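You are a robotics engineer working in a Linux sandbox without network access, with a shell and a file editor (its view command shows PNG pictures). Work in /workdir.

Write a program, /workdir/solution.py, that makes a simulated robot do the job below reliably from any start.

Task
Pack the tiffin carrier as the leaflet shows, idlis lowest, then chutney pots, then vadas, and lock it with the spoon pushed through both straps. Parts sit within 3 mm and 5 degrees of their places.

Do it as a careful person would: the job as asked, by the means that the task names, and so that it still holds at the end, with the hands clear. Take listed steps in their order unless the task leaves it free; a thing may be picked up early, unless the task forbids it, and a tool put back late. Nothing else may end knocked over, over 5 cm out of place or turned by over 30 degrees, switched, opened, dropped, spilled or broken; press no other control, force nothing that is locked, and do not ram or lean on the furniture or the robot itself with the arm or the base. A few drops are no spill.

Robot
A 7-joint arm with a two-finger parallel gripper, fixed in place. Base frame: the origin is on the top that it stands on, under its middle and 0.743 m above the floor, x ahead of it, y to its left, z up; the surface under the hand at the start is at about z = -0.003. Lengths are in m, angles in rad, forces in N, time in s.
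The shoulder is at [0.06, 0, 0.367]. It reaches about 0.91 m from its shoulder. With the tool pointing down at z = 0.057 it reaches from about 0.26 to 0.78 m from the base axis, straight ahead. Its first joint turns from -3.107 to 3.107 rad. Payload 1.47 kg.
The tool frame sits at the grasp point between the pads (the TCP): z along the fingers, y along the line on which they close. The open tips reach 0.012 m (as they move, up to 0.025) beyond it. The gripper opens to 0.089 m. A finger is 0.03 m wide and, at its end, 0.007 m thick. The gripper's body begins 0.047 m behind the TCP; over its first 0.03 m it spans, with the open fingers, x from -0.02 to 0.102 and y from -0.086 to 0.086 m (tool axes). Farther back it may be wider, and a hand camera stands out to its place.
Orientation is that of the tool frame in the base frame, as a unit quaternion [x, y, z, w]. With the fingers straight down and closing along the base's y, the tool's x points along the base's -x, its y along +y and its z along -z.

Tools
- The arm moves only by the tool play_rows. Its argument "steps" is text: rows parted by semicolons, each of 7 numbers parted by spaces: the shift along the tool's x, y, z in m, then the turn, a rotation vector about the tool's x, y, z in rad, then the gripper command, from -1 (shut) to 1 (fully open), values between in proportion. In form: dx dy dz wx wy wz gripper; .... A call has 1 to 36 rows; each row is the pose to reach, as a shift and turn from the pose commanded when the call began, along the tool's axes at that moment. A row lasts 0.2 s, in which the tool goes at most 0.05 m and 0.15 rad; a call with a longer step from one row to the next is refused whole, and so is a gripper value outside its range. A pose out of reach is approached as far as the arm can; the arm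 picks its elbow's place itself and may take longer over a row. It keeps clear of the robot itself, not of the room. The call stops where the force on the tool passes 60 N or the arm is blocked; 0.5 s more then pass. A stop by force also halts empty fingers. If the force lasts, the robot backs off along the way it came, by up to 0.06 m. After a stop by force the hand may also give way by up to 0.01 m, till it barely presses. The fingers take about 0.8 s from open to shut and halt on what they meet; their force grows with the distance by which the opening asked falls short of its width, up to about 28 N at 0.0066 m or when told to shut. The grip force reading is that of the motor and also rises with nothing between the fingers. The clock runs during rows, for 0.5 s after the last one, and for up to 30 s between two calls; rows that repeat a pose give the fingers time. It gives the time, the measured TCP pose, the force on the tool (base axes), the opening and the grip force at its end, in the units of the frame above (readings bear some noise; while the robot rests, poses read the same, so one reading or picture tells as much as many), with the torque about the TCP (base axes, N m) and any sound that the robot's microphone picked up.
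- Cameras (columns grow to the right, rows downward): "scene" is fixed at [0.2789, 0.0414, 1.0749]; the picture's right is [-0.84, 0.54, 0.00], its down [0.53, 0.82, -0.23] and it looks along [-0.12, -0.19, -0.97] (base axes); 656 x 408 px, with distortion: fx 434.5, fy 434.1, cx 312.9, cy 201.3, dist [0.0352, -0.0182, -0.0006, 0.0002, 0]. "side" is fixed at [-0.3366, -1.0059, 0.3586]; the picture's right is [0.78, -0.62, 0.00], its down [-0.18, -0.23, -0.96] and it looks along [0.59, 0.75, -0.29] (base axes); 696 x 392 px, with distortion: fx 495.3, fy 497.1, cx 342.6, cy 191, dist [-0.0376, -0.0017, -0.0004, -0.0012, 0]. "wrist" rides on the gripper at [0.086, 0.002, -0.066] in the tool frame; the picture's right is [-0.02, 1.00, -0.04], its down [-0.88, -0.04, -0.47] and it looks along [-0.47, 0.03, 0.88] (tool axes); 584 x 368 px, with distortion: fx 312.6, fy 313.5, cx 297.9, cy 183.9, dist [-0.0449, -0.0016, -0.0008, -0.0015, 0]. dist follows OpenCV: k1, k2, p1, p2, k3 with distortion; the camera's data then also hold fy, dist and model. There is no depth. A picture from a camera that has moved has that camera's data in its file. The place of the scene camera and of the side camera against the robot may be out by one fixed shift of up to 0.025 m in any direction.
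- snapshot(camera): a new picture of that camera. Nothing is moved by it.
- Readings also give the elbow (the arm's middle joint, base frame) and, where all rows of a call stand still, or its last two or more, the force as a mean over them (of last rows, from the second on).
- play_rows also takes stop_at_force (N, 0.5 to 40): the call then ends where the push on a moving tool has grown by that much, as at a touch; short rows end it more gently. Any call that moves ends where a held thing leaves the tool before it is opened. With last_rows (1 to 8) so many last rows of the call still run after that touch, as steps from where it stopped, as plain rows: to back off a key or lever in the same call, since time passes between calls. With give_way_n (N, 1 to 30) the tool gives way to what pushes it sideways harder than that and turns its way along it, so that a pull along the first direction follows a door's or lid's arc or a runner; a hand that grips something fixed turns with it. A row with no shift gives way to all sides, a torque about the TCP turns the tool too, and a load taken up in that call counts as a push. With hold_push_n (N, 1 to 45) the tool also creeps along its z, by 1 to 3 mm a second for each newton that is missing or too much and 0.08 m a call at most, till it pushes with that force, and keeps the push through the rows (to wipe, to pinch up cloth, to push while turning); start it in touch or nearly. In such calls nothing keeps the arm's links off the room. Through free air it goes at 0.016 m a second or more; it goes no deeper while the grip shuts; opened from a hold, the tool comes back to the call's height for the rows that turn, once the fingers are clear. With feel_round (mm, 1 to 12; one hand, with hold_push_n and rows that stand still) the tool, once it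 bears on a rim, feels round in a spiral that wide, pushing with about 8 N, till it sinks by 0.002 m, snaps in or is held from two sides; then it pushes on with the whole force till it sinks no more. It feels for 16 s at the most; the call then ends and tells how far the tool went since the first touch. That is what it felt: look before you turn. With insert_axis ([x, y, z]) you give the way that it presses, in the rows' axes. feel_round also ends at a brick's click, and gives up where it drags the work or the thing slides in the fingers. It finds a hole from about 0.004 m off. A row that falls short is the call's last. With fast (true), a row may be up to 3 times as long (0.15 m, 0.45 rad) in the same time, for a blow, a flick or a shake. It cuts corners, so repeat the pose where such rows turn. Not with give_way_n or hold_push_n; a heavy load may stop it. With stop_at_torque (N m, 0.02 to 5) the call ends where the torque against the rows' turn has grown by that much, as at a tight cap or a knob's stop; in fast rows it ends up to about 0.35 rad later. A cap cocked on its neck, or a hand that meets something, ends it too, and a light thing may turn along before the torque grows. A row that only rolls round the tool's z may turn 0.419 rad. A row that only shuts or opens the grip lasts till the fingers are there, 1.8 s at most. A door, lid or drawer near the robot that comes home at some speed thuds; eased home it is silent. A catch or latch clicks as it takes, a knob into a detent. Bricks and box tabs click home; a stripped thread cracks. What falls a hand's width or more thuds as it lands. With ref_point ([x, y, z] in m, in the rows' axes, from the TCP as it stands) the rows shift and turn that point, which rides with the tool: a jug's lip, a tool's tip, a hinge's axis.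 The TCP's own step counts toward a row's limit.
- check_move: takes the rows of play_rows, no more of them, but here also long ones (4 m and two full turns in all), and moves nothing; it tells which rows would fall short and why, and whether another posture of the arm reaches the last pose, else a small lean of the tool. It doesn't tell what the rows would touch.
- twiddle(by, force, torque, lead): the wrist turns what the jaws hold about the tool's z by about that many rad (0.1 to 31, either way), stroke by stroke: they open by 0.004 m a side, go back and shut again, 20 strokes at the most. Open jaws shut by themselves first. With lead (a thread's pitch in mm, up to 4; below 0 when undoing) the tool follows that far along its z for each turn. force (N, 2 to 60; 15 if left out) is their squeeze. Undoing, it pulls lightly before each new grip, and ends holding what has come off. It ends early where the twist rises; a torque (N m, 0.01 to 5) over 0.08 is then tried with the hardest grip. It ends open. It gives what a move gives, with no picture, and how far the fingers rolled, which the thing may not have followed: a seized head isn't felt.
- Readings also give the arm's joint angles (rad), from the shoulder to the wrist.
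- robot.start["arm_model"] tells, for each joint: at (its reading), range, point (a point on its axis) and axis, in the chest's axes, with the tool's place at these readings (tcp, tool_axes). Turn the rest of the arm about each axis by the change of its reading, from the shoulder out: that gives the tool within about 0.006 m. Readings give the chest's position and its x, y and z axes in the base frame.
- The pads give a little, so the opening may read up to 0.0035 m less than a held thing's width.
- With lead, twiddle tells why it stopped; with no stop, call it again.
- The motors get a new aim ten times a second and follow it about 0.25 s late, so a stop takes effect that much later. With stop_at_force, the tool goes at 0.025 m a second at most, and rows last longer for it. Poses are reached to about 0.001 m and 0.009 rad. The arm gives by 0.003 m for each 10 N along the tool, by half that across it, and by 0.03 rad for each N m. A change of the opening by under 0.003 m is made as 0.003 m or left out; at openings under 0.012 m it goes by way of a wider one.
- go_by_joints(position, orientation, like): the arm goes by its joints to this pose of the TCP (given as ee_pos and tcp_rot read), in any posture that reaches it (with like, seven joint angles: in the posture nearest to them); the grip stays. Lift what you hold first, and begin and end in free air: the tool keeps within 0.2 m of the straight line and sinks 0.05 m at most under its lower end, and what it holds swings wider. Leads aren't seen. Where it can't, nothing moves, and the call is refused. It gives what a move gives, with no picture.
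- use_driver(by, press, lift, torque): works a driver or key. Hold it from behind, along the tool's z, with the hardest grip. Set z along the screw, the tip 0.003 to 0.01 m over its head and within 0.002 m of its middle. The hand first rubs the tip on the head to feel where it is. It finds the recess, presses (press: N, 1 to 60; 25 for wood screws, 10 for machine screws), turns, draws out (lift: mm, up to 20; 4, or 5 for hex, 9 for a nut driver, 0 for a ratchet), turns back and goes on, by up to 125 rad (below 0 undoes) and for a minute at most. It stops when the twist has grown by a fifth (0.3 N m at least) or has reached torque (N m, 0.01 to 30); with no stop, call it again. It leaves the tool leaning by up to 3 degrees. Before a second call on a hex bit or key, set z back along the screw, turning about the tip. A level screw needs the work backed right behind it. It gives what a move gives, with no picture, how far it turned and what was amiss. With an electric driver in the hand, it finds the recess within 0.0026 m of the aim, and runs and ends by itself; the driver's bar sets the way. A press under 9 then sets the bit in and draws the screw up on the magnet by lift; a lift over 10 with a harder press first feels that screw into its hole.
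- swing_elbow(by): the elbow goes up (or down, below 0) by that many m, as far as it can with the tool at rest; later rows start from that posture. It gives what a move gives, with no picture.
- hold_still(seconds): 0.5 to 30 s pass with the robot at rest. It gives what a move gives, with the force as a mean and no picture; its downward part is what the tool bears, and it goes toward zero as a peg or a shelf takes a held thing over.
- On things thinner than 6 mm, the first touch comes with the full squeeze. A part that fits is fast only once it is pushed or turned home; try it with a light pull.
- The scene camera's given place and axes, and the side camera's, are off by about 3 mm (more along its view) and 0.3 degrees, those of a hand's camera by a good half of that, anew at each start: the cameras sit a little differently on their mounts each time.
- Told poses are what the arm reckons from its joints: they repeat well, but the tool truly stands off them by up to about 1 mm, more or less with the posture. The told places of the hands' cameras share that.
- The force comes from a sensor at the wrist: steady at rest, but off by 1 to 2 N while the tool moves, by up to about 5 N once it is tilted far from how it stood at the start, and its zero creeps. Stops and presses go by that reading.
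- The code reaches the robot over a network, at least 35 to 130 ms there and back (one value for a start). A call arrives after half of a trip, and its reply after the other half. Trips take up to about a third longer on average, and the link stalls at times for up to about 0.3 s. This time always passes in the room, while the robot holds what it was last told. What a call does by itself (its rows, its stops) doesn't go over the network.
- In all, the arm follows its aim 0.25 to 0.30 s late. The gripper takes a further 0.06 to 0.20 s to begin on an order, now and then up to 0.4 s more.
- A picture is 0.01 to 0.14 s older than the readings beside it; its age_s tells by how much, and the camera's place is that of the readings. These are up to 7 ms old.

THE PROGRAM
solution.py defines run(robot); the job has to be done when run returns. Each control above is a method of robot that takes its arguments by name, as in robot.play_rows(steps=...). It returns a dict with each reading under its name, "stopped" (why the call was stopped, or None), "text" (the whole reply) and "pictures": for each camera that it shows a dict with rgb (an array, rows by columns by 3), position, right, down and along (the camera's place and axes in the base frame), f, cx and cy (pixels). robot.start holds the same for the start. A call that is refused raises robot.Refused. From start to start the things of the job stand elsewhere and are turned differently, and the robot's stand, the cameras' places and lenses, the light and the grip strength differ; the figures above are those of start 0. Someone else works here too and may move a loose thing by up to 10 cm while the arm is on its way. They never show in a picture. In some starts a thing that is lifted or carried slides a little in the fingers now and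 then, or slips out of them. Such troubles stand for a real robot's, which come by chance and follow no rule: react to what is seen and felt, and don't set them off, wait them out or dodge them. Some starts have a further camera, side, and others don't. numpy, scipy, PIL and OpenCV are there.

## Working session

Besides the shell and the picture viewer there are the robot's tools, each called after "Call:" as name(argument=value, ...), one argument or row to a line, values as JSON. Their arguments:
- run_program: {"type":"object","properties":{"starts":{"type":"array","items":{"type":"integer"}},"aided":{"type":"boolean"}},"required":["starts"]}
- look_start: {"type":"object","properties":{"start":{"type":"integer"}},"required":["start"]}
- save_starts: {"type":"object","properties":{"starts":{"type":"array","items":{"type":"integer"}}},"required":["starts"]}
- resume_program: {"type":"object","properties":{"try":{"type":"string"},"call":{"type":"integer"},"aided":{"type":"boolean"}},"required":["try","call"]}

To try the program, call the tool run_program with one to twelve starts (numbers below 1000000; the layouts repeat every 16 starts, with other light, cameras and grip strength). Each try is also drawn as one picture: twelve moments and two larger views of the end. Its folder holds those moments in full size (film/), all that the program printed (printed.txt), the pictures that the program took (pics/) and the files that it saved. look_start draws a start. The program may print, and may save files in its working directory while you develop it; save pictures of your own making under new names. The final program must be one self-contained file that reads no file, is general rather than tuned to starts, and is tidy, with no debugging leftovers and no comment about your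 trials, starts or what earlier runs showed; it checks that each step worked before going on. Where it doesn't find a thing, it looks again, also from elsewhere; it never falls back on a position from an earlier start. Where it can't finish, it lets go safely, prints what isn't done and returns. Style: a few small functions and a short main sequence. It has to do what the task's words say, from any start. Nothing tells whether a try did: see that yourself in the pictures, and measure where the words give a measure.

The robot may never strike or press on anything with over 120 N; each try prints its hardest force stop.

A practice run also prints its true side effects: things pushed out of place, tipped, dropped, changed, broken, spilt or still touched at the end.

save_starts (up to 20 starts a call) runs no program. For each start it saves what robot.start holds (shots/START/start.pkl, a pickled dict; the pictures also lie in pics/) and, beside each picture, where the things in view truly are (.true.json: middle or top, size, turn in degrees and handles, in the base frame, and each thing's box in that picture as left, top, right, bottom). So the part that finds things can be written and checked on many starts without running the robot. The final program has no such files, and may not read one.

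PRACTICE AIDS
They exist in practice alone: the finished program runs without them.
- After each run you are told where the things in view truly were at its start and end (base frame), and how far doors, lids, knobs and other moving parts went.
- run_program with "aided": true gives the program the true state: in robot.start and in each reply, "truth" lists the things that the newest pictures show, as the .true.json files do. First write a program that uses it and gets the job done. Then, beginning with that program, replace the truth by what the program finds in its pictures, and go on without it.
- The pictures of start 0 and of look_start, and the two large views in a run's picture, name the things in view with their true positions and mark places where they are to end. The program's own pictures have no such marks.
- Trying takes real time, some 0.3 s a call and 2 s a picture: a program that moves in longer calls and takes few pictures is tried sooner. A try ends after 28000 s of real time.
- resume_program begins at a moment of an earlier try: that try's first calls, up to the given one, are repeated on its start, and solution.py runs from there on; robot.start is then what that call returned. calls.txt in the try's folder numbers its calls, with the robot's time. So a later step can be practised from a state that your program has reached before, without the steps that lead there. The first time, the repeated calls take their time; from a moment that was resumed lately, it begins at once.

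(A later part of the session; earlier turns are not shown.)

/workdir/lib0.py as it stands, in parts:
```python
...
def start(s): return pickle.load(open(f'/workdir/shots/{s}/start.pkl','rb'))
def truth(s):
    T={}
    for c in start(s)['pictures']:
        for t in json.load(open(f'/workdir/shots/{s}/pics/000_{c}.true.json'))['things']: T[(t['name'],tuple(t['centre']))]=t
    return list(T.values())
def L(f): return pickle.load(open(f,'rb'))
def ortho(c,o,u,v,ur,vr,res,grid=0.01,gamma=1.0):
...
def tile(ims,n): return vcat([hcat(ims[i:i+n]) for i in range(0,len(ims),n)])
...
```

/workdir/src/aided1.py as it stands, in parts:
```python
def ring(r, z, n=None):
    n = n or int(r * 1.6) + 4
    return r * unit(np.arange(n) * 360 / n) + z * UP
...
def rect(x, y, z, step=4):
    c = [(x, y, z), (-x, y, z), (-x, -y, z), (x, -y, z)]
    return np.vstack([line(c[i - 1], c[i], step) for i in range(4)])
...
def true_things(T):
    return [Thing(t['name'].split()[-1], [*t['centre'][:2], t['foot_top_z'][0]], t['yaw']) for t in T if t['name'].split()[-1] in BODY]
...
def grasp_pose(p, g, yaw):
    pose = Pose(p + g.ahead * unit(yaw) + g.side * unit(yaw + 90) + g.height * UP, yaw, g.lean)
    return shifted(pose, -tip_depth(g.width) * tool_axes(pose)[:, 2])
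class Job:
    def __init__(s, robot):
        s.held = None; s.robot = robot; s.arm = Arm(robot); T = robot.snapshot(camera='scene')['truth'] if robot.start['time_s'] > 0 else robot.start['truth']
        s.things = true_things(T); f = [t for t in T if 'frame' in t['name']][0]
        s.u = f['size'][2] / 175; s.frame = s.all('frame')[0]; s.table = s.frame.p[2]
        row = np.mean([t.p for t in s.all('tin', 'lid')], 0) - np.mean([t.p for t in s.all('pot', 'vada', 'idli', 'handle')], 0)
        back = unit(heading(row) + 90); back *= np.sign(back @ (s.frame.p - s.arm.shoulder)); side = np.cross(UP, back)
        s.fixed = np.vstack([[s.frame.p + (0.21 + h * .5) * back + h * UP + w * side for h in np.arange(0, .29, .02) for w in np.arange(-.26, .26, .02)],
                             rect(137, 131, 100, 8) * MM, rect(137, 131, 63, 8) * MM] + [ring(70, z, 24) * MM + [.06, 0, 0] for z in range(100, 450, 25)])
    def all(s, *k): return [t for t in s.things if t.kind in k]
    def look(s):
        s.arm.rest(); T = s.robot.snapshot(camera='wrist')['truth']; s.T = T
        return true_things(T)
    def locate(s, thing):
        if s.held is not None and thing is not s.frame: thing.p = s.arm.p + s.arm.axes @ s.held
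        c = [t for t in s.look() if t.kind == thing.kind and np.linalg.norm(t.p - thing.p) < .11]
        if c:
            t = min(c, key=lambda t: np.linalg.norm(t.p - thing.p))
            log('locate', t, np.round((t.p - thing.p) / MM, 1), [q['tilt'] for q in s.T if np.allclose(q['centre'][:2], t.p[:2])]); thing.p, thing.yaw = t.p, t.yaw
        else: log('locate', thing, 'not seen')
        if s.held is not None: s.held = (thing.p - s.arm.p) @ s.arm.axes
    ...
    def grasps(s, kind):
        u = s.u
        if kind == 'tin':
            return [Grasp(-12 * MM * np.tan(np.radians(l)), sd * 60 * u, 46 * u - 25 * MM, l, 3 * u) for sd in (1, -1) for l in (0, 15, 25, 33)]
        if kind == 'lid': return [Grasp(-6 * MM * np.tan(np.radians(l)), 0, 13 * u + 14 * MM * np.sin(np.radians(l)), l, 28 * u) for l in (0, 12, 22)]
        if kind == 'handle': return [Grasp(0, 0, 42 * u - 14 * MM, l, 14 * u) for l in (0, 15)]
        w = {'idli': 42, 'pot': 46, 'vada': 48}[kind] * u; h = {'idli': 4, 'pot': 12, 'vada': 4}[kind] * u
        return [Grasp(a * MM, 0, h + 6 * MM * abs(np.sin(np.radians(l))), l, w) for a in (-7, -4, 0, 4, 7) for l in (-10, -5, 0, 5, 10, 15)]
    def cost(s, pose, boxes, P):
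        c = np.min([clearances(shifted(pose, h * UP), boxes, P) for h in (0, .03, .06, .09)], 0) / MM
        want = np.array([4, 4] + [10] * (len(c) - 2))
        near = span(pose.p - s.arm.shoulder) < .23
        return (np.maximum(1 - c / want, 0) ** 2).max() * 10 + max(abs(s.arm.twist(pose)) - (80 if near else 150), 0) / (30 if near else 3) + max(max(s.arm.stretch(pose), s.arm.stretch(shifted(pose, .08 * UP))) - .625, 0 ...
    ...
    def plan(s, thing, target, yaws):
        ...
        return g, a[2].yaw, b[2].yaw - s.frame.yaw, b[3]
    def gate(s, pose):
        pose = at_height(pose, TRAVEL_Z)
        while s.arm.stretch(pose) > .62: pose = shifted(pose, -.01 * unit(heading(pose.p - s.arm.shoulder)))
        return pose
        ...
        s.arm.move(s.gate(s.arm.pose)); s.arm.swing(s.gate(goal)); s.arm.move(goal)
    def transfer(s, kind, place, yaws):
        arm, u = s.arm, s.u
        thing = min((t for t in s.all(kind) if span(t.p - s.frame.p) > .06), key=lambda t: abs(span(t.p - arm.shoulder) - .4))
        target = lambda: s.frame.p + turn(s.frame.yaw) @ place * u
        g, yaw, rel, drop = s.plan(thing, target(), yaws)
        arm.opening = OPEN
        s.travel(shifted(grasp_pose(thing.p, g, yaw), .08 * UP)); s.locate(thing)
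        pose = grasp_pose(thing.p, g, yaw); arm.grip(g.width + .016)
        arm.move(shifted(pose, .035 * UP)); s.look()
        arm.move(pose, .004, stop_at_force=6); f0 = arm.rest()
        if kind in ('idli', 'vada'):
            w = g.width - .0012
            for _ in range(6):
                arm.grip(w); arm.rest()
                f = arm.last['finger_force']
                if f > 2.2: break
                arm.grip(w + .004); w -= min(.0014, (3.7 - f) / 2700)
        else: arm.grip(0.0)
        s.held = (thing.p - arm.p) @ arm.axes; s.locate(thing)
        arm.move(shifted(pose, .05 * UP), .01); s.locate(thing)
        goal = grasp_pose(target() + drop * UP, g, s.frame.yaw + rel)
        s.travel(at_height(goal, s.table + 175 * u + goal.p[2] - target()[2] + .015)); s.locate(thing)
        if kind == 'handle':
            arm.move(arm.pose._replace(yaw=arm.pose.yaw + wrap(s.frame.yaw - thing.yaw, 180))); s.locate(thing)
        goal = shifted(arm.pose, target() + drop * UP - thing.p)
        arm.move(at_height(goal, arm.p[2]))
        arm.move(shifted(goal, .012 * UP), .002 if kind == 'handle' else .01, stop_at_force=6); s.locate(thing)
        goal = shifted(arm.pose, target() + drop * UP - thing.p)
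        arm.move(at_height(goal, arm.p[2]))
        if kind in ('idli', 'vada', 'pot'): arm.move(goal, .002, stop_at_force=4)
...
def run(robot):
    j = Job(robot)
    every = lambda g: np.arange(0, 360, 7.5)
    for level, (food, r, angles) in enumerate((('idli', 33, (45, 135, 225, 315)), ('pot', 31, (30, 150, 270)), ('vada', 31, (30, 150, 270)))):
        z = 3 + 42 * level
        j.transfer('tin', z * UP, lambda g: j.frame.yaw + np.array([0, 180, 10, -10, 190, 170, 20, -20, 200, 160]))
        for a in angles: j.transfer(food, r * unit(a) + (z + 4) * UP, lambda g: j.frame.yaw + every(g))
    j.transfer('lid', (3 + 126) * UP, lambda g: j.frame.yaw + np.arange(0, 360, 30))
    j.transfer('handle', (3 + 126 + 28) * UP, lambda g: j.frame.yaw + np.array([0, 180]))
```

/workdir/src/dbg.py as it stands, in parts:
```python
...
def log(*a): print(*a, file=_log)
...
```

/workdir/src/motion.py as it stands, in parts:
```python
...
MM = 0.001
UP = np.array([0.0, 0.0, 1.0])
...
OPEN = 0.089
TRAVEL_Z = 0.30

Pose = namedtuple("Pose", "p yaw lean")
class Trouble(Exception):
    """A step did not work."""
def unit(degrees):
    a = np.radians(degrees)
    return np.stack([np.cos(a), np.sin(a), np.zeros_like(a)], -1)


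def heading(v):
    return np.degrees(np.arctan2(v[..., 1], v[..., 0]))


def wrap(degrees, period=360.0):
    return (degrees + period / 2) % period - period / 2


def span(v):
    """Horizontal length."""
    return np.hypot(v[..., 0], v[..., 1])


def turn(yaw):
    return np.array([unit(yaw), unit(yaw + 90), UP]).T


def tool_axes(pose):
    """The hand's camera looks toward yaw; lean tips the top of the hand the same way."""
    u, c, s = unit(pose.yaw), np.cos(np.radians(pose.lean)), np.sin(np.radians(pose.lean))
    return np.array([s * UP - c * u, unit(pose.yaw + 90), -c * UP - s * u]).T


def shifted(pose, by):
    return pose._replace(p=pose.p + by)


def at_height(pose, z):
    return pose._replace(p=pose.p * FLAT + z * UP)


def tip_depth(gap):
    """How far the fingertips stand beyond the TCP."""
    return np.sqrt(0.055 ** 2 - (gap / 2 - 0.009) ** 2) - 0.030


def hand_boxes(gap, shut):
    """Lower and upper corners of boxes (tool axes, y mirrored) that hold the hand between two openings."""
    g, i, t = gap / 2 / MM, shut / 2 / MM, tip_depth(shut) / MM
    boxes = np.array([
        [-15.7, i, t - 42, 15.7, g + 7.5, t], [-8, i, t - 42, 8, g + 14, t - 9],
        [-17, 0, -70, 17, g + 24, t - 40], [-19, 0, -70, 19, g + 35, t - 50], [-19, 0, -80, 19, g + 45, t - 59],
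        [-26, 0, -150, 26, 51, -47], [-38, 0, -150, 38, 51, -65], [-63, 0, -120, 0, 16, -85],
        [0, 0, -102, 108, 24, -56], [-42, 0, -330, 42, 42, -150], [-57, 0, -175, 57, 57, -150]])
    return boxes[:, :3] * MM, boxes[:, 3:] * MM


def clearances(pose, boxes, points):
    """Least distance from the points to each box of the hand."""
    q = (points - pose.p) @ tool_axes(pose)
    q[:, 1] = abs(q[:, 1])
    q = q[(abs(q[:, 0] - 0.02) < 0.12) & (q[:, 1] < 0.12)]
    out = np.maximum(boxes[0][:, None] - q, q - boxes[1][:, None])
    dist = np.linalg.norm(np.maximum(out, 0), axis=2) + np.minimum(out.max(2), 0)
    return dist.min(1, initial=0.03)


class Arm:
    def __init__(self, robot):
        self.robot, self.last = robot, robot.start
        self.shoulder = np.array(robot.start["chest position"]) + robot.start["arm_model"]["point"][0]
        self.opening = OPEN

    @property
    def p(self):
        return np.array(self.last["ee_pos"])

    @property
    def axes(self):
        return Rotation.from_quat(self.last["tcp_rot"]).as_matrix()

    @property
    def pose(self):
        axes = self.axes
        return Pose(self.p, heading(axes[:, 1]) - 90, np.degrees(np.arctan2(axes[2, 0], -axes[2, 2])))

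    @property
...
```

```bash
cd /workdir && cat > lg <<'E'
#!/bin/bash
# lg run [from to]: brief log, or full log between call numbers
f=$(ls -d /workdir/runs/$1*|head -1)/log.txt
if [ -z "$2" ]; then grep -E "^[^ ]|stopped|out of|heard|REFUSED" $f | sed -E 's/ M \[[^]]*\]//; s/; the commanded pose is now the measured one//; s/ +/ /g' | cut -c1-${W:-200}
else awk -v a=$2 -v b=$3 '{if(match($0,/^   #[0-9]+/)) k=substr($0,5)+0; if(k>=a&&k<=b)print}' $f | sed -E 's/; the commanded pose is now the measured one//; s/ +/ /g' | cut -c1-${W:-220}; fi
E
chmod +x lg; ./lg 009_start0 | head -90
```

```text
plan tin[359. -68. 1.] y123.0 [-0. 0.0641 0.0242 0. 0.0032] pick c0.0 30.0mm y153 put c0.0 16.0mm rel10 drop 0.000
locate tin[359. -68. 1.] y123.0 [0. 0. 0.] [0]
locate tin[357. -68. 1.] y124.0 [-2. 0. -0.] [0]
locate tin[357. -69. 51.] y123.0 [ 0.3 -0.3 -0.8] [0]
locate tin[ 207. -242. 198.] y72.0 [ 0.7 -0.1 -0.3] [0]
locate tin[ 208. -242. 13.] y72.0 [0.2 0.6 0. ] [0]
 #28 play 19 stop_at=3 t43 [ 144.8 -258.8 49.8] y102.0 l0.0 r-0.2 F [0.6, 0.1, -0.3] g5.2/27.1 q [-1.3 0.2 0. 2.9 -0.3 0. 0.3] stopped in row 15: the force on the tool changed by as much as was asked;
locate tin[ 206. -244. 1.] y72.0 [-0.9 -0.2 0.7] [0]
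locate tin[ 206. -244. 1.] y72.0 [0. 0. 0.] [0]
locate frame[ 207. -243. -3.] y92.0 [0. 0. 0.] [0]
RESULT tin [-1. -1. 0.7943] z/u 3.7433155080213907
plan idli[ 176. -411. 1.] y-160.0 [-0.007 0. 0.0048 -5. 0.0449] pick c0.2 10.5mm y110 put c15.3 -2.3mm rel45 drop 0.000
locate idli[ 176. -411. 1.] y-160.0 [0. 0. 0.] [0]
locate idli[ 176. -411. 1.] y-160.0 [0. 0. 0.] [0]
locate idli[ 176. -410. 50.] y-160.0 [ 0.5 -0.2 -0.4] [1]
locate idli[ 181. -219. 199.] y-133.0 [-0.2 -0.7 0.3] [0]
locate idli[ 182. -219. 16.] y-133.0 [-0. -0.3 -0.3] [0]
 #73 play 6 stop_at=4 t112 [ 189.2 -225.2 35.2] y136.8 l-5.1 r-0.4 F [0.3, 0.0, -0.1] g44.4/2.9 q [-1.3 0.3 0.1 2.8 -0.6 0.1 0.2] stopped in row 6: the force on the tool changed by as much as was aske
locate idli[ 181. -218. 7.] y-133.0 [-1.4 1.3 0.6] [0]
locate idli[ 181. -218. 7.] y-133.0 [0. 0. 0.] [0]
locate frame[ 207. -243. -3.] y92.0 [0. 0. 0.] [0]
RESULT idli [-0.2104 0.9508 2.52 ] z/u 9.358288770053477
plan idli[ 349. -362. -3.] y166.0 [0.007 0. 0.0048 5. 0.0449] pick c0.2 15.1mm y486 put c7.3 2.0mm rel-22 drop 0.006
locate idli[ 349. -362. -3.] y166.0 [0. 0. 0.] [0]
locate idli[ 336. -271. -3.] y170.0 [-13. 91. -0.] [0]
locate idli[ 336. -271. -3.] y170.0 [ 0.6 -0. -49.7] [0]
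locate idli[ 251.4 -208.6 155.3] y170.0 not seen
locate idli[ 181. -218. 7.] y-133.0 [ -1.2 50.9 -14.8] [0]
locate idli[ 181. -218. 7.] y-133.0 [-2. 50.8 -4.1] [0]
locate idli[ 181. -218. 7.] y-133.0 [0. 0. 0.] [0]
locate frame[ 207. -243. -3.] y92.0 [0. 0. 0.] [0]
RESULT idli [-1.9508 50.7896 2.52 ] z/u 9.358288770053477
plan idli[ 126. -527. 1.] y-76.0 [0.007 0. 0.0048 5. 0.0449] pick c0.2 9.8mm y154 put c8.6 2.6mm rel30 drop 0.006
locate idli[ 126. -527. 1.] y-76.0 [0. 0. 0.] [0]
locate idli[ 126. -527. 1.] y-76.0 [ 0. 0. -0.] [0]
 #163 play 6 t245 [ 117.7 -523.1 34.8] y154.1 l5.2 r0.1 F [0.2, -0.3, -0.3] g44.4/2.9 q [-1.8 0.7 0.3 2. -0.3 0.4 -0.8] stopped in row 1: the held thing left the tool
locate idli[ 126. -527. 7.] y-76.0 [ 0.1 -0.1 0. ] [0]
locate idli[ 232. -267. 205.] y-108.0 [-0.3 -0.2 -0.4] [1]
locate idli[ 232. -267. 23.] y-108.0 [-0.1 -0.1 0.6] [0]
locate idli[ 233. -267. 11.] y-108.0 [-0.1 0.7 0.7] [0]
locate idli[ 234. -266. 7.] y-108.0 [ 1. 1. -4.] [0]
locate frame[ 207. -243. -3.] y92.0 [0. 0. 0.] [0]
RESULT idli [1.2104 1.0492 2.52 ] z/u 9.358288770053477
plan idli[ 274. -607. 1.] y-150.0 [0.007 0. 0.0048 5. 0.0449] pick c0.2 15.0mm y110 put c23.5 -1.1mm rel165 drop 0.014
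locate idli[ 274. -607. 1.] y-150.0 [0. 0. 0.] [0]
 #204 play 1 t319 [ 273.7 -599.1 32.2] y110.0 l5.1 r-0.7 F [0.33, 0.28, 1.54] g43.5/2.5 q [-1.7 1.1 0.6 1.5 -0.7 0.7 0.4] stopped in row 1: the held thing left the tool
locate idli[ 277. -607. 1.] y-150.0 [ 3. 0. -0.] [0]
locate idli[ 274. -607. 47.] y-150.0 [ 0. -0.2 -1.1] [0]
locate idli[ 231. -217. 211.] y-3.0 [-0.1 0.2 1.7] [0]
locate idli[ 231. -217. 30.] y-3.0 [-0.1 0.6 -0.3] [1]
locate idli[ 231. -217. 19.] y-3.0 [0.2 0.1 0.5] [0]
locate idli[ 232. -218. 7.] y-6.0 [ 1. -1. -12.] [0]
locate frame[ 207. -243. -3.] y92.0 [0. 0. 0.] [0]
RESULT idli [ 0.9508 -0.7896 2.52 ] z/u 9.358288770053477
plan tin[236. 112. 1.] y77.0 [-0. 0.0641 0.0242 0. 0.0032] pick c0.0 7.7mm y197 put c0.0 16.0mm rel10 drop 0.000
 #237 play 7 t364 [255.2 50.4 164.6] y-162.8 l0.0 r-0.2 F [0.2, -0.2, 0.3] g88.7/0.0 q [-2.6 0.8 2.7 3.2 -0.4 0.8 0.2] out of reach, approached as far as the arm can
locate tin[236. 112. 1.] y77.0 [0. 0. 0.] [0]
 #241 play 4 t367 [255.3 50.4 164.8] y-162.8 l0.1 r-0.1 F [0.2, -0.2, 0.4] g19.7/0.0 q [-2.6 0.8 2.7 3.2 -0.4 0.8 0.2] out of reach, approached as far as the arm can
 #244 play 29 stop_at=6 t370 [255.1 50.5 156.6] y-162.8 l0.1 r-0.2 F [0.2, 0.0, 0.4] g19.7/0.0 q [-2.7 0.7 2.8 3.2 -0.4 0.7 0.2] out of reach, approached as far as the arm can
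locate tin[236. 112. 1.] y77.0 [ 0. -0. 0.] [0]
 #249 play 6 t374 [255.3 50.5 156.7] y-162.8 l0.1 r-0.2 F [0.0, -0.3, 0.2] g0.0/22.9 q [-2.7 0.7 2.8 3.2 -0.4 0.7 0.2] out of reach, approached as far as the arm can
locate tin[236. 112. 1.] y77.0 [ 0. -0. 0.] [0]
locate tin[ 209. -244. 1.] y72.0 [ 2.3 -1.7 -90.5] [0]
locate tin[ 209. -244. 1.] y72.0 [ 2. -1.6 -56.1] [0]
locate tin[ 209. -244. 1.] y72.0 [ 2.2 -0.2 -37.8] [0]
locate tin[ 209. -244. 1.] y72.0 [0. 0. 0.] [0]
locate frame[ 207. -243. -3.] y92.0 [0. 0. 0.] [0]
RESULT tin [ 2. -1. -44.0857] z/u 3.7433155080213907
plan pot[ 299. -531. 1.] y-64.0 [ -0.007 0. 0.0139 -10. 0.0492] pick c0.5 20.1mm y116 put c0.5 9.4mm rel-60 drop 0.000
locate pot[ 299. -532. 1.] y-64.0 [ 0. -1. 0.] [0]
locate pot[ 299. -532. 1.] y-63.0 [ 0. 0. -0.] [0]
locate pot[ 299. -531. 51.] y-63.0 [ 0.3 0.8 -1. ] [0]
locate pot[ 190. -214. 200.] y-147.0 [-0.5 0.5 1. ] [0]
 #300 play 14 stop_at=6 t443 [ 181.5 -222.7 167.5] y32.5 l-10.2 r-0.3 F [-0.2, 0.0, -0.3] g48.7/27.9 q [-3.1 2.1 1.7 2.8 -1.5 2. 2.4] out of reach, approached as far as the arm can
locate pot[ 191. -217. 132.] y-147.0 [-0.5 -0.8 0.3] [0]
 #304 play 36 stop_at=4 t447 [ 181.5 -221.2 162.6] y32.5 l-9.8 r0.7 F [0.1, 0.3, -0.1] g48.7/28.1 q [-3.1 2. 1.7 2.8 -1.5 2. 2.4] out of reach, approached as far as the arm can
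 #305 REFUSED play_rows row 1 steps farther than a row can; nothing moved
Traceback (most recent call last):
Refused: row 1 steps farther than a row can; nothing moved
cpu 71.888772601
```

```bash
cd /workdir && ./lg 009_start0 190 238 | grep -E "play ([2-9]|[0-9][0-9])" | sed -E 's/ F .* q / q /' ; python - <<'E'
from lib0 import *
for f in sorted(glob.glob('runs/009_start0/s0*.pkl'))[17:22]:
    c=L(f); print(f[-8:],c['call'],c['ee'],[t['centre'] for t in c['truth'] if t['name']=='idli'])
E
./lg 009_start0 25 33;  ./lg 009_start0 72 78; ./lg 009_start0 199 206
```

```text
 #190 play 2 t300 [ 229.3 -259. 299.9] y121.8 l4.8 r0.1 q [-1.7 -0.8 0.7 2.7 0.5 1.1 -0.4] 
 #191 play 10 t302 [ 271. -598.4 300.2] y109.8 l5.1 r0.1 q [-1.8 0.6 0.8 1.4 -0.5 1.2 0.3] 
 #192 play 8 t305 [ 271.8 -599. 109.1] y109.8 l5.0 r-0.0 q [-1.7 0.9 0.6 1.6 -0.7 0.8 0.4] 
 #196 play 2 t308 [ 271.1 -599.1 64. ] y109.8 l4.8 r-0.3 q [-1.7 1. 0.6 1.5 -0.7 0.8 0.4] 
 #199 play 9 stop_at=6 t312 [ 270.6 -599.2 29.8] y109.9 l5.1 r0.1 q [-1.7 1.1 0.6 1.5 -0.8 0.7 0.4] 
 #208 play 5 t323 [ 270.8 -598.7 79.3] y110.0 l5.5 r-0.2 q [-1.7 1. 0.6 1.6 -0.7 0.8 0.4] 
 #211 play 9 t327 [ 272.2 -599.4 300.7] y110.0 l5.0 r0.1 q [-1.8 0.7 0.8 1.4 -0.5 1.2 0.3] 
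 #212 play 21 t332 [ 226.8 -226.6 299. ] y-102.8 l4.8 r0.2 q [-2.9 1.2 2.2 2.6 -0.8 1.5 -1.5] 
 #213 play 3 t333 [ 229.2 -225.6 241.2] y-103.0 l4.9 r-0.3 q [-2.9 1.2 2. 2.7 -0.9 1.4 -1.5] 
 #217 play 19 stop_at=6 t343 [ 229.2 -226.3 60.9] y-102.8 l5.1 r0.1 q [-2.6 1.1 1.3 2.7 -1.5 1. -1.4] 
 #221 play 6 stop_at=4 t346 [ 229.1 -226.5 49.5] y-103.0 l5.3 r-0.4 q [-2.6 1.1 1.2 2.7 -1.6 1. -1.3] 
 #226 play 4 t351 [ 229.2 -225.7 89.4] y-102.8 l5.1 r0.1 q [-2.7 1.1 1.4 2.7 -1.4 1.1 -1.4] 
 #229 play 7 t354 [ 229. -226.3 260.9] y-102.9 l5.1 r0.2 q [-2.9 1.2 2.1 2.6 -0.9 1.4 -1.5] 
 #235 play 2 t359 [ 228.8 -225.8 299.9] y-102.9 l5.1 r0.2 q [-2.9 1.2 2.2 2.6 -0.8 1.5 -1.5] 
 #236 play 10 t362 [254.8 50.6 299.7] y-163.2 l-0.2 r0.1 q [-2.4 1.1 2.7 2.9 -0.4 1.4 0.3] 
 #237 play 7 t364 [255.2 50.4 164.6] y-162.8 l0.0 r-0.2 q [-2.6 0.8 2.7 3.2 -0.4 0.8 0.2] out of reach, approached as far as the arm can
s017.pkl 80 [0.188, -0.225, 0.0752] [[0.349, -0.362, 0.007], [0.181, -0.218, 0.018], [0.126, -0.527, 0.012], [0.274, -0.607, 0.012]]
s018.pkl 84 [0.1875, -0.2243, 0.2607] [[0.349, -0.362, 0.007], [0.181, -0.218, 0.018], [0.126, -0.527, 0.012], [0.274, -0.607, 0.012]]
s019.pkl 86 [0.1875, -0.2243, 0.2607] [[0.349, -0.362, 0.007], [0.181, -0.218, 0.018], [0.126, -0.527, 0.012], [0.274, -0.607, 0.012]]
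s020.pkl 91 [0.3432, -0.3555, 0.105] [[0.349, -0.362, 0.007], [0.181, -0.218, 0.018], [0.126, -0.527, 0.012], [0.274, -0.607, 0.012]]
s021.pkl 95 [0.3435, -0.3546, 0.0605] [[0.336, -0.271, 0.007], [0.181, -0.218, 0.018], [0.126, -0.527, 0.012], [0.274, -0.607, 0.012]]
 #25 hold t39 [ 145.9 -257. 62.5] y102.0 l0.0 r-0.2 F [0.25, -0.09, -1.34] M [-0.01, 0.14, -0.01] g5.2/26.8 
 #26 snap s005
locate tin[ 208. -242. 13.] y72.0 [0.2 0.6 0. ] [0]
 #27 play 1 t40 [ 145.2 -257.9 62.4] y102.0 l0.0 r-0.2 F [0.0, -0.1, -1.6] M [-0.01, 0.09, -0.01] g5.2/26.9 q [-1.4 0.2 0.1 2.9 -0.2 0.1 0.3] 
 #28 play 19 stop_at=3 t43 [ 144.8 -258.8 49.8] y102.0 l0.0 r-0.2 F [0.6, 0.1, -0.3] M [-0.08, 0.05, -0.01] g5.2/27.1 q [-1.3 0.2 0. 2.9 -0.3 0. 0.3] stopped in row 15: the force on the tool changed by as much as was ask
 #29 hold t44 [ 144.8 -258.8 49.8] y102.0 l0.0 r-0.2 F [0.41, -0.07, -0.23] M [-0.07, 0.02, -0.01] g5.2/27.2 
 #30 snap s006
locate tin[ 206. -244. 1.] y72.0 [-0.9 -0.2 0.7] [0]
 #31 play 1 t45 [ 144.9 -258.9 49.8] y102.0 l-0.4 r0.3 F [0.32, -0.02, 0.06] M [-0.01, 0.01, -0.01] g16.8/0.0 q [-1.3 0.2 -0. 2.9 -0.3 0. 0.3] 
 #32 hold t46 [ 144.9 -258.8 49.8] y102.0 l-0.4 r0.3 F [0.39, 0.03, 0.08] M [-0.04, 0.05, -0.01] g16.8/0.2 
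 #33 play 4 t48 [ 144.3 -258.1 89.5] y102.0 l0.0 r-0.2 F [0.6, -0.1, 0.0] M [0.01, 0.09, -0.01] g16.8/0.1 q [-1.5 0. 0.3 2.9 -0. 0.2 0.1] 
 #72 play 1 t110 [ 188.3 -224.2 44.8] y136.8 l-5.0 r0.0 F [0.1, -0.2, -0.3] M [0.04, 0.02, 0.0] g44.4/3.9 q [-1.3 0.3 0.1 2.9 -0.5 0.1 0.1] 
 #73 play 6 stop_at=4 t112 [ 189.2 -225.2 35.2] y136.8 l-5.1 r-0.4 F [0.3, 0.0, -0.1] M [-0.01, 0.04, -0.01] g44.4/2.9 q [-1.3 0.3 0.1 2.8 -0.6 0.1 0.2] stopped in row 6: the force on the tool changed by as much as was a
 #74 hold t113 [ 188. -224.7 35.1] y136.8 l-5.1 r-0.4 F [0.3, -0.12, -0.09] M [-0.01, 0.0, -0.01] g44.4/2.7 
 #75 snap s016
locate idli[ 181. -218. 7.] y-133.0 [-1.4 1.3 0.6] [0]
 #76 play 1 t114 [ 188. -224.7 35.1] y136.8 l-5.1 r-0.4 F [0.1, -0.04, -0.16] M [0.01, 0.0, -0.02] g49.6/0.1 q [-1.3 0.3 0.1 2.8 -0.6 0.1 0.2] 
 #77 hold t115 [ 188. -224.7 35.1] y136.8 l-5.1 r-0.4 F [0.11, -0.05, -0.07] M [-0.01, -0.01, -0.01] g49.6/0.0 
 #78 play 5 t116 [ 187.7 -224.7 75.2] y136.7 l-5.0 r0.0 F [0.3, 0.0, -0.3] M [0.0, 0.06, 0.0] g49.6/0.0 q [-1.5 0.1 0.4 2.9 -0.3 0.2 -0.1] 
 #199 play 9 stop_at=6 t312 [ 270.6 -599.2 29.8] y109.9 l5.1 r0.1 F [-0.2, 0.7, 1.8] M [0.03, -0.01, 0.03] g60.9/0.7 q [-1.7 1.1 0.6 1.5 -0.8 0.7 0.4] 
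 #200 hold t313 [ 270.6 -599.1 29.8] y109.8 l5.0 r-0.0 F [-0.25, 0.31, 1.95] M [0.02, -0.02, 0.01] g60.9/0.0 
 #201 play 1 t314 [ 273.4 -599.2 31.7] y110.0 l5.4 r-0.4 F [0.69, 1.14, 3.72] M [0.0, -0.14, 0.02] g44.4/1.4 q [-1.7 1.1 0.6 1.5 -0.8 0.7 0.4] 
 #202 hold t315 [ 273. -599.3 31.4] y110.0 l5.4 r-0.4 F [1.36, 1.18, 4.54] M [-0.03, -0.12, 0.01] g44.4/1.0 
 #203 play 1 t317 [ 273. -599.2 31.7] y110.0 l5.5 r-0.6 F [-0.1, -0.17, 0.92] M [0.06, 0.04, -0.02] g47.3/0.0 q [-1.7 1.1 0.6 1.5 -0.8 0.7 0.4] 
 #204 play 1 t319 [ 273.7 -599.1 32.2] y110.0 l5.1 r-0.7 F [0.33, 0.28, 1.54] M [0.0, 0.03, 0.0] g43.5/2.5 q [-1.7 1.1 0.6 1.5 -0.7 0.7 0.4] stopped in row 1: the held thing left the tool
 #205 hold t320 [ 273.5 -599.1 32.2] y109.9 l5.3 r-0.5 F [0.12, 0.01, 0.82] M [-0.03, 0.06, -0.02] g43.5/2.6 
 #206 hold t321 [ 273.7 -599.1 32.2] y109.9 l5.2 r-0.6 F [-0.07, 0.09, 0.28] M [0.0, 0.05, -0.01] g43.5/2.5 
```

```bash
cd /workdir
python - <<'E'
s=open('src/motion.py').read()
a=s.index('def hand_boxes')
s=s[:a]+'''def hand_boxes(gap, shut):
    """Lower and upper corners of boxes (tool axes, y mirrored) that hold the hand between two openings."""
    g, i, t = gap / 2 / MM, shut / 2 / MM, tip_depth(shut) / MM
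    boxes = np.array([
        [-12.5, i, t - 42, 12.5, g + 7.5, t], [-15.7, i, t - 42, 15.7, g + 7.5, t - 2],
        [-8, i, t - 42, 8, g + 14, t - 9], [-16, 0, -70, 16, g + 15, t - 39], [-16, 0, -70, 16, g + 21, t - 43],
        [-16, 0, -70, 16, g + 28, t - 49], [-17, 0, -70, 17, g + 36, t - 54], [-18, 0, -80, 18, g + 46, t - 61],
        [-26, 0, -150, 26, 51, -47], [-38, 0, -150, 38, 51, -65], [-63, 0, -120, 0, 16, -85],
        [0, 0, -102, 108, 24, -56], [-42, 0, -330, 42, 42, -150], [-57, 0, -175, 57, 57, -152]])
    return boxes[:, :3] * MM, boxes[:, 3:] * MM


def clearances(pose, boxes, points):
    """Least distance from the points to each box of the hand."""
    q = (points - pose.p) @ tool_axes(pose)
    q[:, 1] = abs(q[:, 1])
    q = q[(abs(q[:, 0] - 0.02) < 0.1) & (q[:, 1] < 0.1)].T
    out = [np.maximum(low[:, None] - v, v - high[:, None]) for low, high, v in zip(boxes[0].T, boxes[1].T, q)]
    return np.maximum(np.maximum(out[0], out[1]), out[2]).min(1, initial=0.02)


class Arm:
    def __init__(self, robot):
        self.robot, self.last = robot, robot.start
        self.model = {key: np.array(value) for key, value in robot.start["arm_model"].items()}
        self.chest = np.array(robot.start["chest position"])
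        self.shoulder = self.chest + self.model["point"][0]
        self.opening = OPEN

    @property
    def p(self):
        return np.array(self.last["ee_pos"])

    @property
    def axes(self):
        return Rotation.from_quat(self.last["tcp_rot"]).as_matrix()

    @property
    def pose(self):
        axes = self.axes
        return Pose(self.p, heading(axes[:, 1]) - 90, np.degrees(np.arctan2(axes[2, 0], -axes[2, 2])))

    @property
    def gap(self):
        return self.last["finger_gap"]

    def holding(self):
        return self.gap > 1.5 * MM and self.last["finger_force"] > 1.0

    def bearing(self, p):
        return heading(p - self.shoulder)

    def stretch(self, pose):
        """Distance from the shoulder to the wrist; the arm is straight at 0.648."""
        z = tool_axes(pose)[:, 2]
        v = pose.p - HAND * z - self.shoulder
        return np.hypot(v @ z, np.linalg.norm(v - (v @ z) * z) - 0.076)

    def twist(self, pose):
        """Angle of the last joint with the elbow up, in degrees."""
        return wrap(180 + self.bearing(pose.p - HAND * tool_axes(pose)[:, 2]) - pose.yaw)

    def forward(self, joints):
        """The tool's place and axes, and each joint's point and axis."""
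        m, rot, shift, points, axes = self.model, np.eye(3), self.chest, [], []
        turns = Rotation.from_rotvec(m["axis"] * (joints - m["at"])[:, None]).as_matrix()
        for point, axis, step in zip(m["point"], m["axis"], turns):
            points.append(rot @ point + shift)
            axes.append(rot @ axis)
            shift, rot = shift + rot @ (point - step @ point), rot @ step
        return rot @ m["tcp"] + shift, rot @ m["tool_axes"].T, np.array(points), np.array(axes)

    def solve(self, pose, elbow, joints):
        """Joint angles near the given ones for a pose, with the elbow so far to the side."""
        goal = tool_axes(pose)
        side = unit(self.bearing(pose.p - HAND * goal[:, 2]) + 90)
        for _ in range(25):
            p, rot, points, axes = self.forward(joints)
            error = np.r_[pose.p - p, Rotation.from_matrix(goal @ rot.T).as_rotvec(),
                          elbow - (points[3] - self.shoulder) @ side if elbow else -joints[2]]
            if abs(error).max() < MM:
                break
            last = np.cross(axes, points[3] - points) @ side * (np.arange(7) < 3) if elbow else np.eye(7)[2]
            jac = np.c_[np.cross(axes, p - points), axes, last].T
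            joints = joints + np.clip(jac.T @ np.linalg.solve(jac @ jac.T + 1e-4 * np.eye(7), error), -0.3, 0.3)
        return joints

    def postures(self, gate, way):
        """Joint angles at the gate, those first that leave the joints most room along the way from there."""
        seed = np.array([np.radians(self.bearing(gate.p)), 0, 0, 2, 0, 1.1, np.radians(self.twist(gate))])
        found = []
        for elbow in (0, 0.16, -0.16):
            track = [self.solve(gate, elbow, self.solve(gate, 0, seed))]
            for a, b in zip([gate] + way, way):
                for pose in between(a, b, 0.06):
                    track.append(self.solve(pose, elbow, track[-1]))
            low, high = self.model["range"].T
            room = min(np.min(track - low), np.min(high - track), 0.3)
            found.append((abs(elbow) / 10 - room, track[0]))
        return [joints for _, joints in sorted(found, key=lambda f: f[0])]

    def rows(self, poses):
        p, axes = self.p, self.axes
        rows = [[*(q.p - p) @ axes, *Rotation.from_matrix(axes.T @ tool_axes(q)).as_rotvec(),
                 self.opening / OPEN * 2 - 1] for q in poses]
        return ";".join(" ".join(f"{v:.5f}" for v in row) for row in rows)

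    def note(self, reply):
        """Keeps a move's readings; tells whether it ended early at a touch ("touch") or for no cause ("again")."""
        self.last = reply
        why = reply["stopped"] or ""
        if "left the tool" in why:
            self.rest()
            if not self.holding():
                raise Trouble("it slipped out of the fingers")
            return "again"
        if "as much as was asked" in why:
            return "touch"
        if why or any(key.startswith("out of reach") for key in reply):
            raise Trouble(why or "out of reach")

    def move(self, goal, step=0.025, **options):
        """Goes in a straight line; tells whether a touch ended it."""
        for _ in range(20):
            poses = between(self.pose, goal, step)
            ended = self.note(self.robot.play_rows(steps=self.rows(poses[:36]), **options))
            if ended == "touch" or not ended and len(poses) <= 36:
                return bool(ended)
        raise Trouble("the arm does not get there")

    def gate(self, pose):
        """A pose high over the table from which the given one is reached."""
        out = unit(self.bearing(pose.p))
        pose = shifted(at_height(pose, max(pose.p[2], TRAVEL_Z)), max(0.28 - span(pose.p - self.shoulder), 0) * out)
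        while self.stretch(pose) > 0.61:
            pose = shifted(pose, -0.01 * out)
        return pose

    def travel(self, goal, *then):
        """Goes high over the table to the goal, in a posture that also reaches the poses after it."""
        if self.p[2] < CLEAR_Z and span(self.p - self.shoulder) < 0.28:
            self.move(at_height(self.pose, CLEAR_Z))
        if np.linalg.norm(self.gate(self.pose).p - self.p) > 0.01:
            self.move(self.gate(self.pose))
        gate, way = self.gate(goal), [goal]
        if goal.p[2] < CLEAR_Z and span(goal.p - self.shoulder) < 0.28:
            way.insert(0, at_height(goal, CLEAR_Z))
        for joints in self.postures(gate, way + list(then)):
            if self.swing(gate, joints) and self.reaches(way + list(then)):
                for pose in way:
                    if np.linalg.norm(pose.p - self.p) > 0.003:
                        self.move(pose)
                return
        raise Trouble("out of reach")

    def reaches(self, way):
        poses = [q for a, b in zip([self.pose] + way, way) for q in between(a, b, 0.025)]
        return "would fall short" not in self.robot.check_move(steps=self.rows(poses[:36]))

    def swing(self, pose, joints):
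        """Goes by the joints; tells whether there was a way."""
        try:
            for _ in range(5):
                if not self.note(self.robot.go_by_joints(
                        position=pose.p.tolist(), like=joints.tolist(),
                        orientation=Rotation.from_matrix(tool_axes(pose)).as_quat().tolist())):
                    return True
        except self.robot.Refused:
            pass
        return False

    def grip(self, opening):
        self.opening = opening
        self.last = self.robot.play_rows(steps=f"0 0 0 0 0 0 {opening / OPEN * 2 - 1:.4f}")

    def rest(self, seconds=0.5):
        """Stands still; returns the mean force."""
        self.last = self.robot.hold_still(seconds=seconds)
        return np.array(self.last.get("mean force", self.last["force"]))
'''
s=s.replace('TRAVEL_Z = 0.30','HAND = 0.247\nCLEAR_Z = 0.25\nTRAVEL_Z = 0.33').replace('def tip_depth','''def between(a, b, step):
    """Poses along the straight way from a to b."""
    way, spin, tip = b.p - a.p, wrap(b.yaw - a.yaw), b.lean - a.lean
    n = int(max(np.linalg.norm(way) / step, np.hypot(spin, tip) / 7)) + 1
    return [Pose(a.p + k * way, a.yaw + k * spin, a.lean + k * tip) for k in np.arange(1, n + 1) / n]


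def tip_depth''')
open('src/motion.py','w').write(s)
s=open('src/aided1.py').read()
a=s.index('    def gate(s, pose):'); b=s.index('    def transfer')
s=s[:a]+s[b:]
s=s.replace("s.travel(shifted(grasp_pose(thing.p, g, yaw), .08 * UP)); s.locate(thing)\n        pose = grasp_pose(thing.p, g, yaw); arm.grip(g.width + .016)\n        arm.move(shifted(pose, .035 * UP)); s.look()",
"""for _ in range(3):
            pose = grasp_pose(thing.p, g, yaw); p0 = thing.p
            arm.travel(shifted(pose, .10 * UP), pose); s.locate(thing); arm.grip(g.width + .016)
            arm.move(shifted(pose, .04 * UP)); s.locate(thing)
            if span(thing.p - p0) < .005: break
            g, yaw, rel, drop = s.plan(thing, target(), yaws)
        pose = grasp_pose(thing.p, g, yaw)""")
s=s.replace("s.travel(at_height(goal, s.table + 175 * u + goal.p[2] - target()[2] + .015))","arm.travel(at_height(goal, s.table + 175 * u + goal.p[2] - target()[2] + .015), goal)")
s=s.replace("c = np.min([clearances(shifted(pose, h * UP), boxes, P) for h in (0, .03, .06, .09)], 0) / MM\n        want = np.array([4, 4] + [10] * (len(c) - 2))","c = clearances(pose, boxes, P) / MM\n        want = np.array([3] * 5 + [6] * (len(c) - 5))")
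s=s.replace("rect(137, 131, 100, 8) * MM, rect(137, 131, 63, 8) * MM]","*[rect(147, 141, z, 8) * MM for z in (20, 45, 70, 100)]]").replace("ring(70, z, 24)","ring(80, z, 24)")
s=s.replace("for a in (-7, -4, 0, 4, 7) for l in (-10, -5, 0, 5, 10, 15)","for a in (-7, 0, 7) for l in (-6, 0, 6, 12)").replace("h = {'idli': 4, 'pot': 12, 'vada': 4}","h = {'idli': 5.5, 'pot': 13, 'vada': 5.5}")
s=s.replace("z = 3 + 42 * level","z = 3.5 + 42 * level").replace("(z + 4) * UP","(z + 6) * UP").replace("every = lambda g: np.arange(0, 360, 7.5)","every = lambda g: np.r_[np.arange(-60, 61, 5), np.arange(120, 241, 5)]")
s=s.replace("""        s.things = true_things(T)""","""        s.things = true_things(T); assert len(s.things) == 16""")
open('src/aided1.py','w').write(s)
E
cat src/motion.py src/aided1.py src/dbg.py > solution.py; cat src/motion.py src/aided1.py > /tmp/m.py; cd /tmp; cat > t.py <<'E'
import sys; sys.path.insert(0,'/workdir')
import lib0, m, time, numpy as np
m.log=print
np.set_printoptions(precision=3,suppress=True,linewidth=150)
class R: start=None
for s in (0,3):
    r=R(); r.start=lib0.start(s); r.start['truth']=lib0.truth(s); j=m.Job(r); print(j.u)
    t=j.all('tin')[0]; t.p=j.frame.p+3.5*j.u*m.UP
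    for th,a in zip(j.all('idli'),(45,135,225,315)):
        p=j.frame.p+m.turn(j.frame.yaw)@(33*m.unit(a)+9.5*m.UP)*j.u; t0=time.time()
        g,y,rel,dr=j.plan(th,p,lambda g:j.frame.yaw+np.r_[np.arange(-60, 61, 5), np.arange(120, 241, 5)]); q=m.grasp_pose(p+dr*m.UP,g,j.frame.yaw+rel)
        print(np.round(m.clearances(q,m.hand_boxes(g.width+.005,g.width),j.points(p,th))*1000),time.time()-t0); th.p=p
    print(j.arm.postures(j.arm.gate(q),[m.at_height(q,.25),q]))
E
python t.py
```

```text
0.0010685714285714285
plan idli[ 349. -362.   -3.] y166.0 [-0.007  0.     0.007 -6.     0.045] pick c0.3 6.2mm y466 put c11.0 -0.2mm rel35 drop 0.000
[ 6.  4.  5.  4.  6. 10. 10. 10.  4.  1. 20. -0.  7.  2.] 0.44794201850891113
plan idli[ 176. -411.    1.] y-160.0 [0.007 0.    0.007 6.    0.045] pick c0.3 9.6mm y120 put c5.7 0.8mm rel-20 drop 0.000
[ 2.  1.  1.  3.  4. 10. 14. 20. 16.  7.  8.  3. 11. 10.] 0.5028185844421387
plan idli[ 126. -527.    1.] y-76.0 [ 0.     0.     0.007 12.     0.045] pick c0.6 8.8mm y144 put c17.4 0.0mm rel30 drop 0.014
[ 1.  0.  2. 13. 11. 12. 13. 13.  8.  3.  7.  9. 12.  4.] 0.5193905830383301
plan idli[ 274. -607.    1.] y-150.0 [ 0.     0.     0.007 12.     0.045] pick c0.6 14.9mm y110 put c17.8 -0.1mm rel140 drop 0.014
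[ 2.  0.  4.  9. 10.  4.  4.  5.  5. -0. 16. 14.  8.  4.] 0.538893461227417
[array([-1.074, -0.609, -0.   ,  2.57 ,  0.201,  1.271, -2.049]), array([-0.243, -0.811, -0.681,  2.565, -0.276,  1.292, -1.574]), array([-1.938, -0.81 ,  0.676,  2.527,  0.617,  1.496, -2.486])]
0.00108
plan idli[413.  -8.  -5.] y9.0 [0.007 0.    0.007 6.    0.045] pick c0.3 5.8mm y219 put c7.5 2.9mm rel-150 drop 0.006
[ 5.  3.  4.  9. 10. 15. 15. 14.  8.  3. 10.  7. 11.  7.] 0.4777815341949463
plan idli[ 234. -149.   -1.] y138.0 [0.007 0.    0.007 6.    0.045] pick c0.3 13.0mm y138 put c2.4 1.6mm rel-20 drop 0.000
[ 2.  2.  2.  3.  4. 10. 14. 20. 16.  7.  9.  4. 12.  8.] 0.4823646545410156
plan idli[ 363. -292.   -1.] y51.0 [ 0.     0.     0.007 12.     0.045] pick c0.6 7.7mm y131 put c18.3 -0.2mm rel40 drop 0.014
[ 2.  0.  4.  9. 10.  4.  5.  5.  6. -0. 17. 15.  9.  2.] 0.5203249454498291
plan idli[ 215. -262.   -1.] y-126.0 [ 0.     0.     0.007 12.     0.045] pick c0.6 4.7mm y124 put c20.4 -0.2mm rel140 drop 0.014
[ 2.  0.  4.  9. 10.  4.  5.  5.  6. -0. 17. 15.  9.  2.] 0.5570380687713623
[array([ 0.981, -0.761, -0.744,  2.494, -0.309,  1.379, -1.999]), array([ 0.07 , -0.533, -0.   ,  2.504,  0.141,  1.332, -2.47 ]), array([-0.861, -0.76 ,  0.74 ,  2.467,  0.548,  1.524, -2.914])]
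```

```bash
cd /workdir && python - <<'E'
from lib0 import *
for f in sorted(glob.glob('runs/005_start0/s*.pkl')):
    c=L(f); A=Rot.from_quat(c['rot']).as_matrix(); print(f[-7:],c['rgb'].shape,c['ee'],round(np.degrees(np.arctan2(A[1,1],A[0,1]))-90),np.round(A[:,2],2),c['gap'])
E
```

```text
Traceback (most recent call last):
  File "<stdin>", line 3, in <module>
KeyError: 'gap'
```

```bash
cd /workdir && cat > src/exp.py <<'E'

def fr(robot):
    return [t for t in robot.truth if 'frame' in t['name']][0]
def run(robot):
    a = Arm(robot); robot.snapshot(camera='scene'); a.grip(.05)
    def probe(tag, home, dp=0, dyaw=0, n=20, n0=1):
        a.move(home, .005); f0 = a.rest(1); t0 = fr(robot)
        for i in range(n0, n):
            a.move(Pose(home.p + dp * i, home.yaw + dyaw * i, home.lean), .005); f = a.rest(); t = fr(robot)
            if np.linalg.norm(f - f0) > .5 or t['centre'] != t0['centre'] or t['yaw'] != t0['yaw'] or t['tilt']: break
        print(tag, 'step', i, 'moved %.1f turned %.1f' % (span(a.p - home.p) / MM, wrap(a.pose.yaw - home.yaw)), np.round(f - f0, 2), t['centre'], t['yaw'], t['tilt'])
        a.move(home, .005); a.rest()
    def home(rel, z=.032):
        t = fr(robot); return Pose(np.array([*t['centre'][:2], z]), t['yaw'] + rel, 0)
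    a.travel(at_height(home(35), .25), home(35)); a.move(home(35), .01, stop_at_force=4)
    for rel in (35, 48):
        for sg in (1, -1): probe('rel%d sg%d' % (rel, sg), home(rel), sg * .002 * unit(fr(robot)['yaw']), n0=3)
    probe('cam', home(36), dyaw=-1.5)
    probe('links', home(48), dyaw=2)
    a.move(home(40))
    for y in (0, 30, 55, 90, 125):
        p = np.array([.0, -.58, .25]); a.travel(Pose(p, 51.7 + y, 0)); a.rest(); robot.snapshot(camera='side')
E
cat src/motion.py src/exp.py src/dbg.py > solution.py
```

```text
(no output)
```

Call:
run_program(
  starts=[0],
  aided=true,
)

```text
start 0: the program ran to its end; ended at 192 s after 185 calls; force stops 0; side effects: none; picture: runs/010_start0/film.png
truly, at the start (base frame, m): tiffin frame middle [0.207, -0.243, 0.09], turned 92.0 degrees; tiffin tin middle [0.211, -0.036, 0.025], turned 81.0 degrees; tiffin tin middle [0.359, -0.068, 0.025], turned 123.0 degrees; tiffin tin middle [0.236, 0.112, 0.025], turned 77.0 degrees; tiffin lid middle [0.391, 0.086, 0.016], turned -177.0 degrees; idli middle [0.349, -0.362, 0.007], turned 166.0 degrees; idli middle [0.176, -0.411, 0.012], turned -160.0 degrees; idli middle [0.126, -0.527, 0.012], turned -76.0 degrees; idli middle [0.274, -0.607, 0.012], turned -150.0 degrees; chutney pot middle [0.299, -0.531, 0.017], turned -64.0 degrees; chutney pot middle [0.236, -0.675, 0.017], turned -174.0 degrees; chutney pot middle [0.17, -0.63, 0.017], turned -138.0 degrees; vada middle [0.242, -0.453, 0.012], turned 174.0 degrees; vada middle [0.215, -0.548, 0.012], turned 16.0 degrees; vada middle [0.104, -0.608, 0.012], turned 32.0 degrees; tiffin handle middle [0.084, -0.494, 0.027], turned 67.0 degrees
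truly, at the end (base frame, m): tiffin frame middle [0.207, -0.245, 0.09], turned 92.0 degrees; tiffin tin middle [0.211, -0.036, 0.025], turned 81.0 degrees; tiffin tin middle [0.359, -0.068, 0.025], turned 123.0 degrees; tiffin tin middle [0.236, 0.112, 0.025], turned 77.0 degrees; tiffin lid middle [0.391, 0.086, 0.016], turned -177.0 degrees; idli middle [0.349, -0.362, 0.007], turned 166.0 degrees; idli middle [0.176, -0.411, 0.012], turned -160.0 degrees; idli middle [0.126, -0.527, 0.012], turned -76.0 degrees; idli middle [0.274, -0.607, 0.012], turned -150.0 degrees; chutney pot middle [0.299, -0.531, 0.017], turned -64.0 degrees; chutney pot middle [0.236, -0.675, 0.017], turned -174.0 degrees; chutney pot middle [0.17, -0.63, 0.017], turned -138.0 degrees; vada middle [0.242, -0.453, 0.012], turned 174.0 degrees; vada middle [0.215, -0.548, 0.012], turned 16.0 degrees; vada middle [0.104, -0.608, 0.012], turned 32.0 degrees; tiffin handle middle [0.084, -0.494, 0.027], turned 67.0 degrees
rel35 sg1 step 13 moved 26.2 turned -0.1 [-0.07  0.   -0.2 ] [0.208, -0.242, 0.09] 91.0 0
rel35 sg-1 step 14 moved 28.3 turned -0.1 [-0.03  0.3   0.07] [0.207, -0.244, 0.09] 91.0 0
rel48 sg1 step 4 moved 7.8 turned -0.1 [ 0.46 -0.09 -0.2 ] [0.207, -0.244, 0.09] 91.0 0
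rel48 sg-1 step 10 moved 19.7 turned 0.0 [-0.14  0.08  0.15] [0.208, -0.245, 0.09] 92.0 0
cam step 15 moved 1.0 turned -22.7 [ 0.15 -0.12 -0.11] [0.207, -0.245, 0.09] 91.0 0
links step 14 moved 0.4 turned 27.9 [ 0.04 -0.02  0.31] [0.207, -0.245, 0.09] 92.0 0
```

```bash
cd /workdir && python - <<'E'
from lib0 import *
ims=[]
for f in sorted(glob.glob('runs/010_start0/s*.pkl'))[1:6]:
    c=L(f); p=np.array(c['ee']); d=p-c['position']; d[2]=0; d/=np.linalg.norm(d); u=np.array([d[1],-d[0],0])
    ims.append(ortho(c,p,u,[0,0,-1],(-.11,.11),(-.21,.04),.0006,grid=.02,gamma=.7))
cv2.imwrite('v/a.png',tile(ims,3))
E
```

```text
(no output)
```

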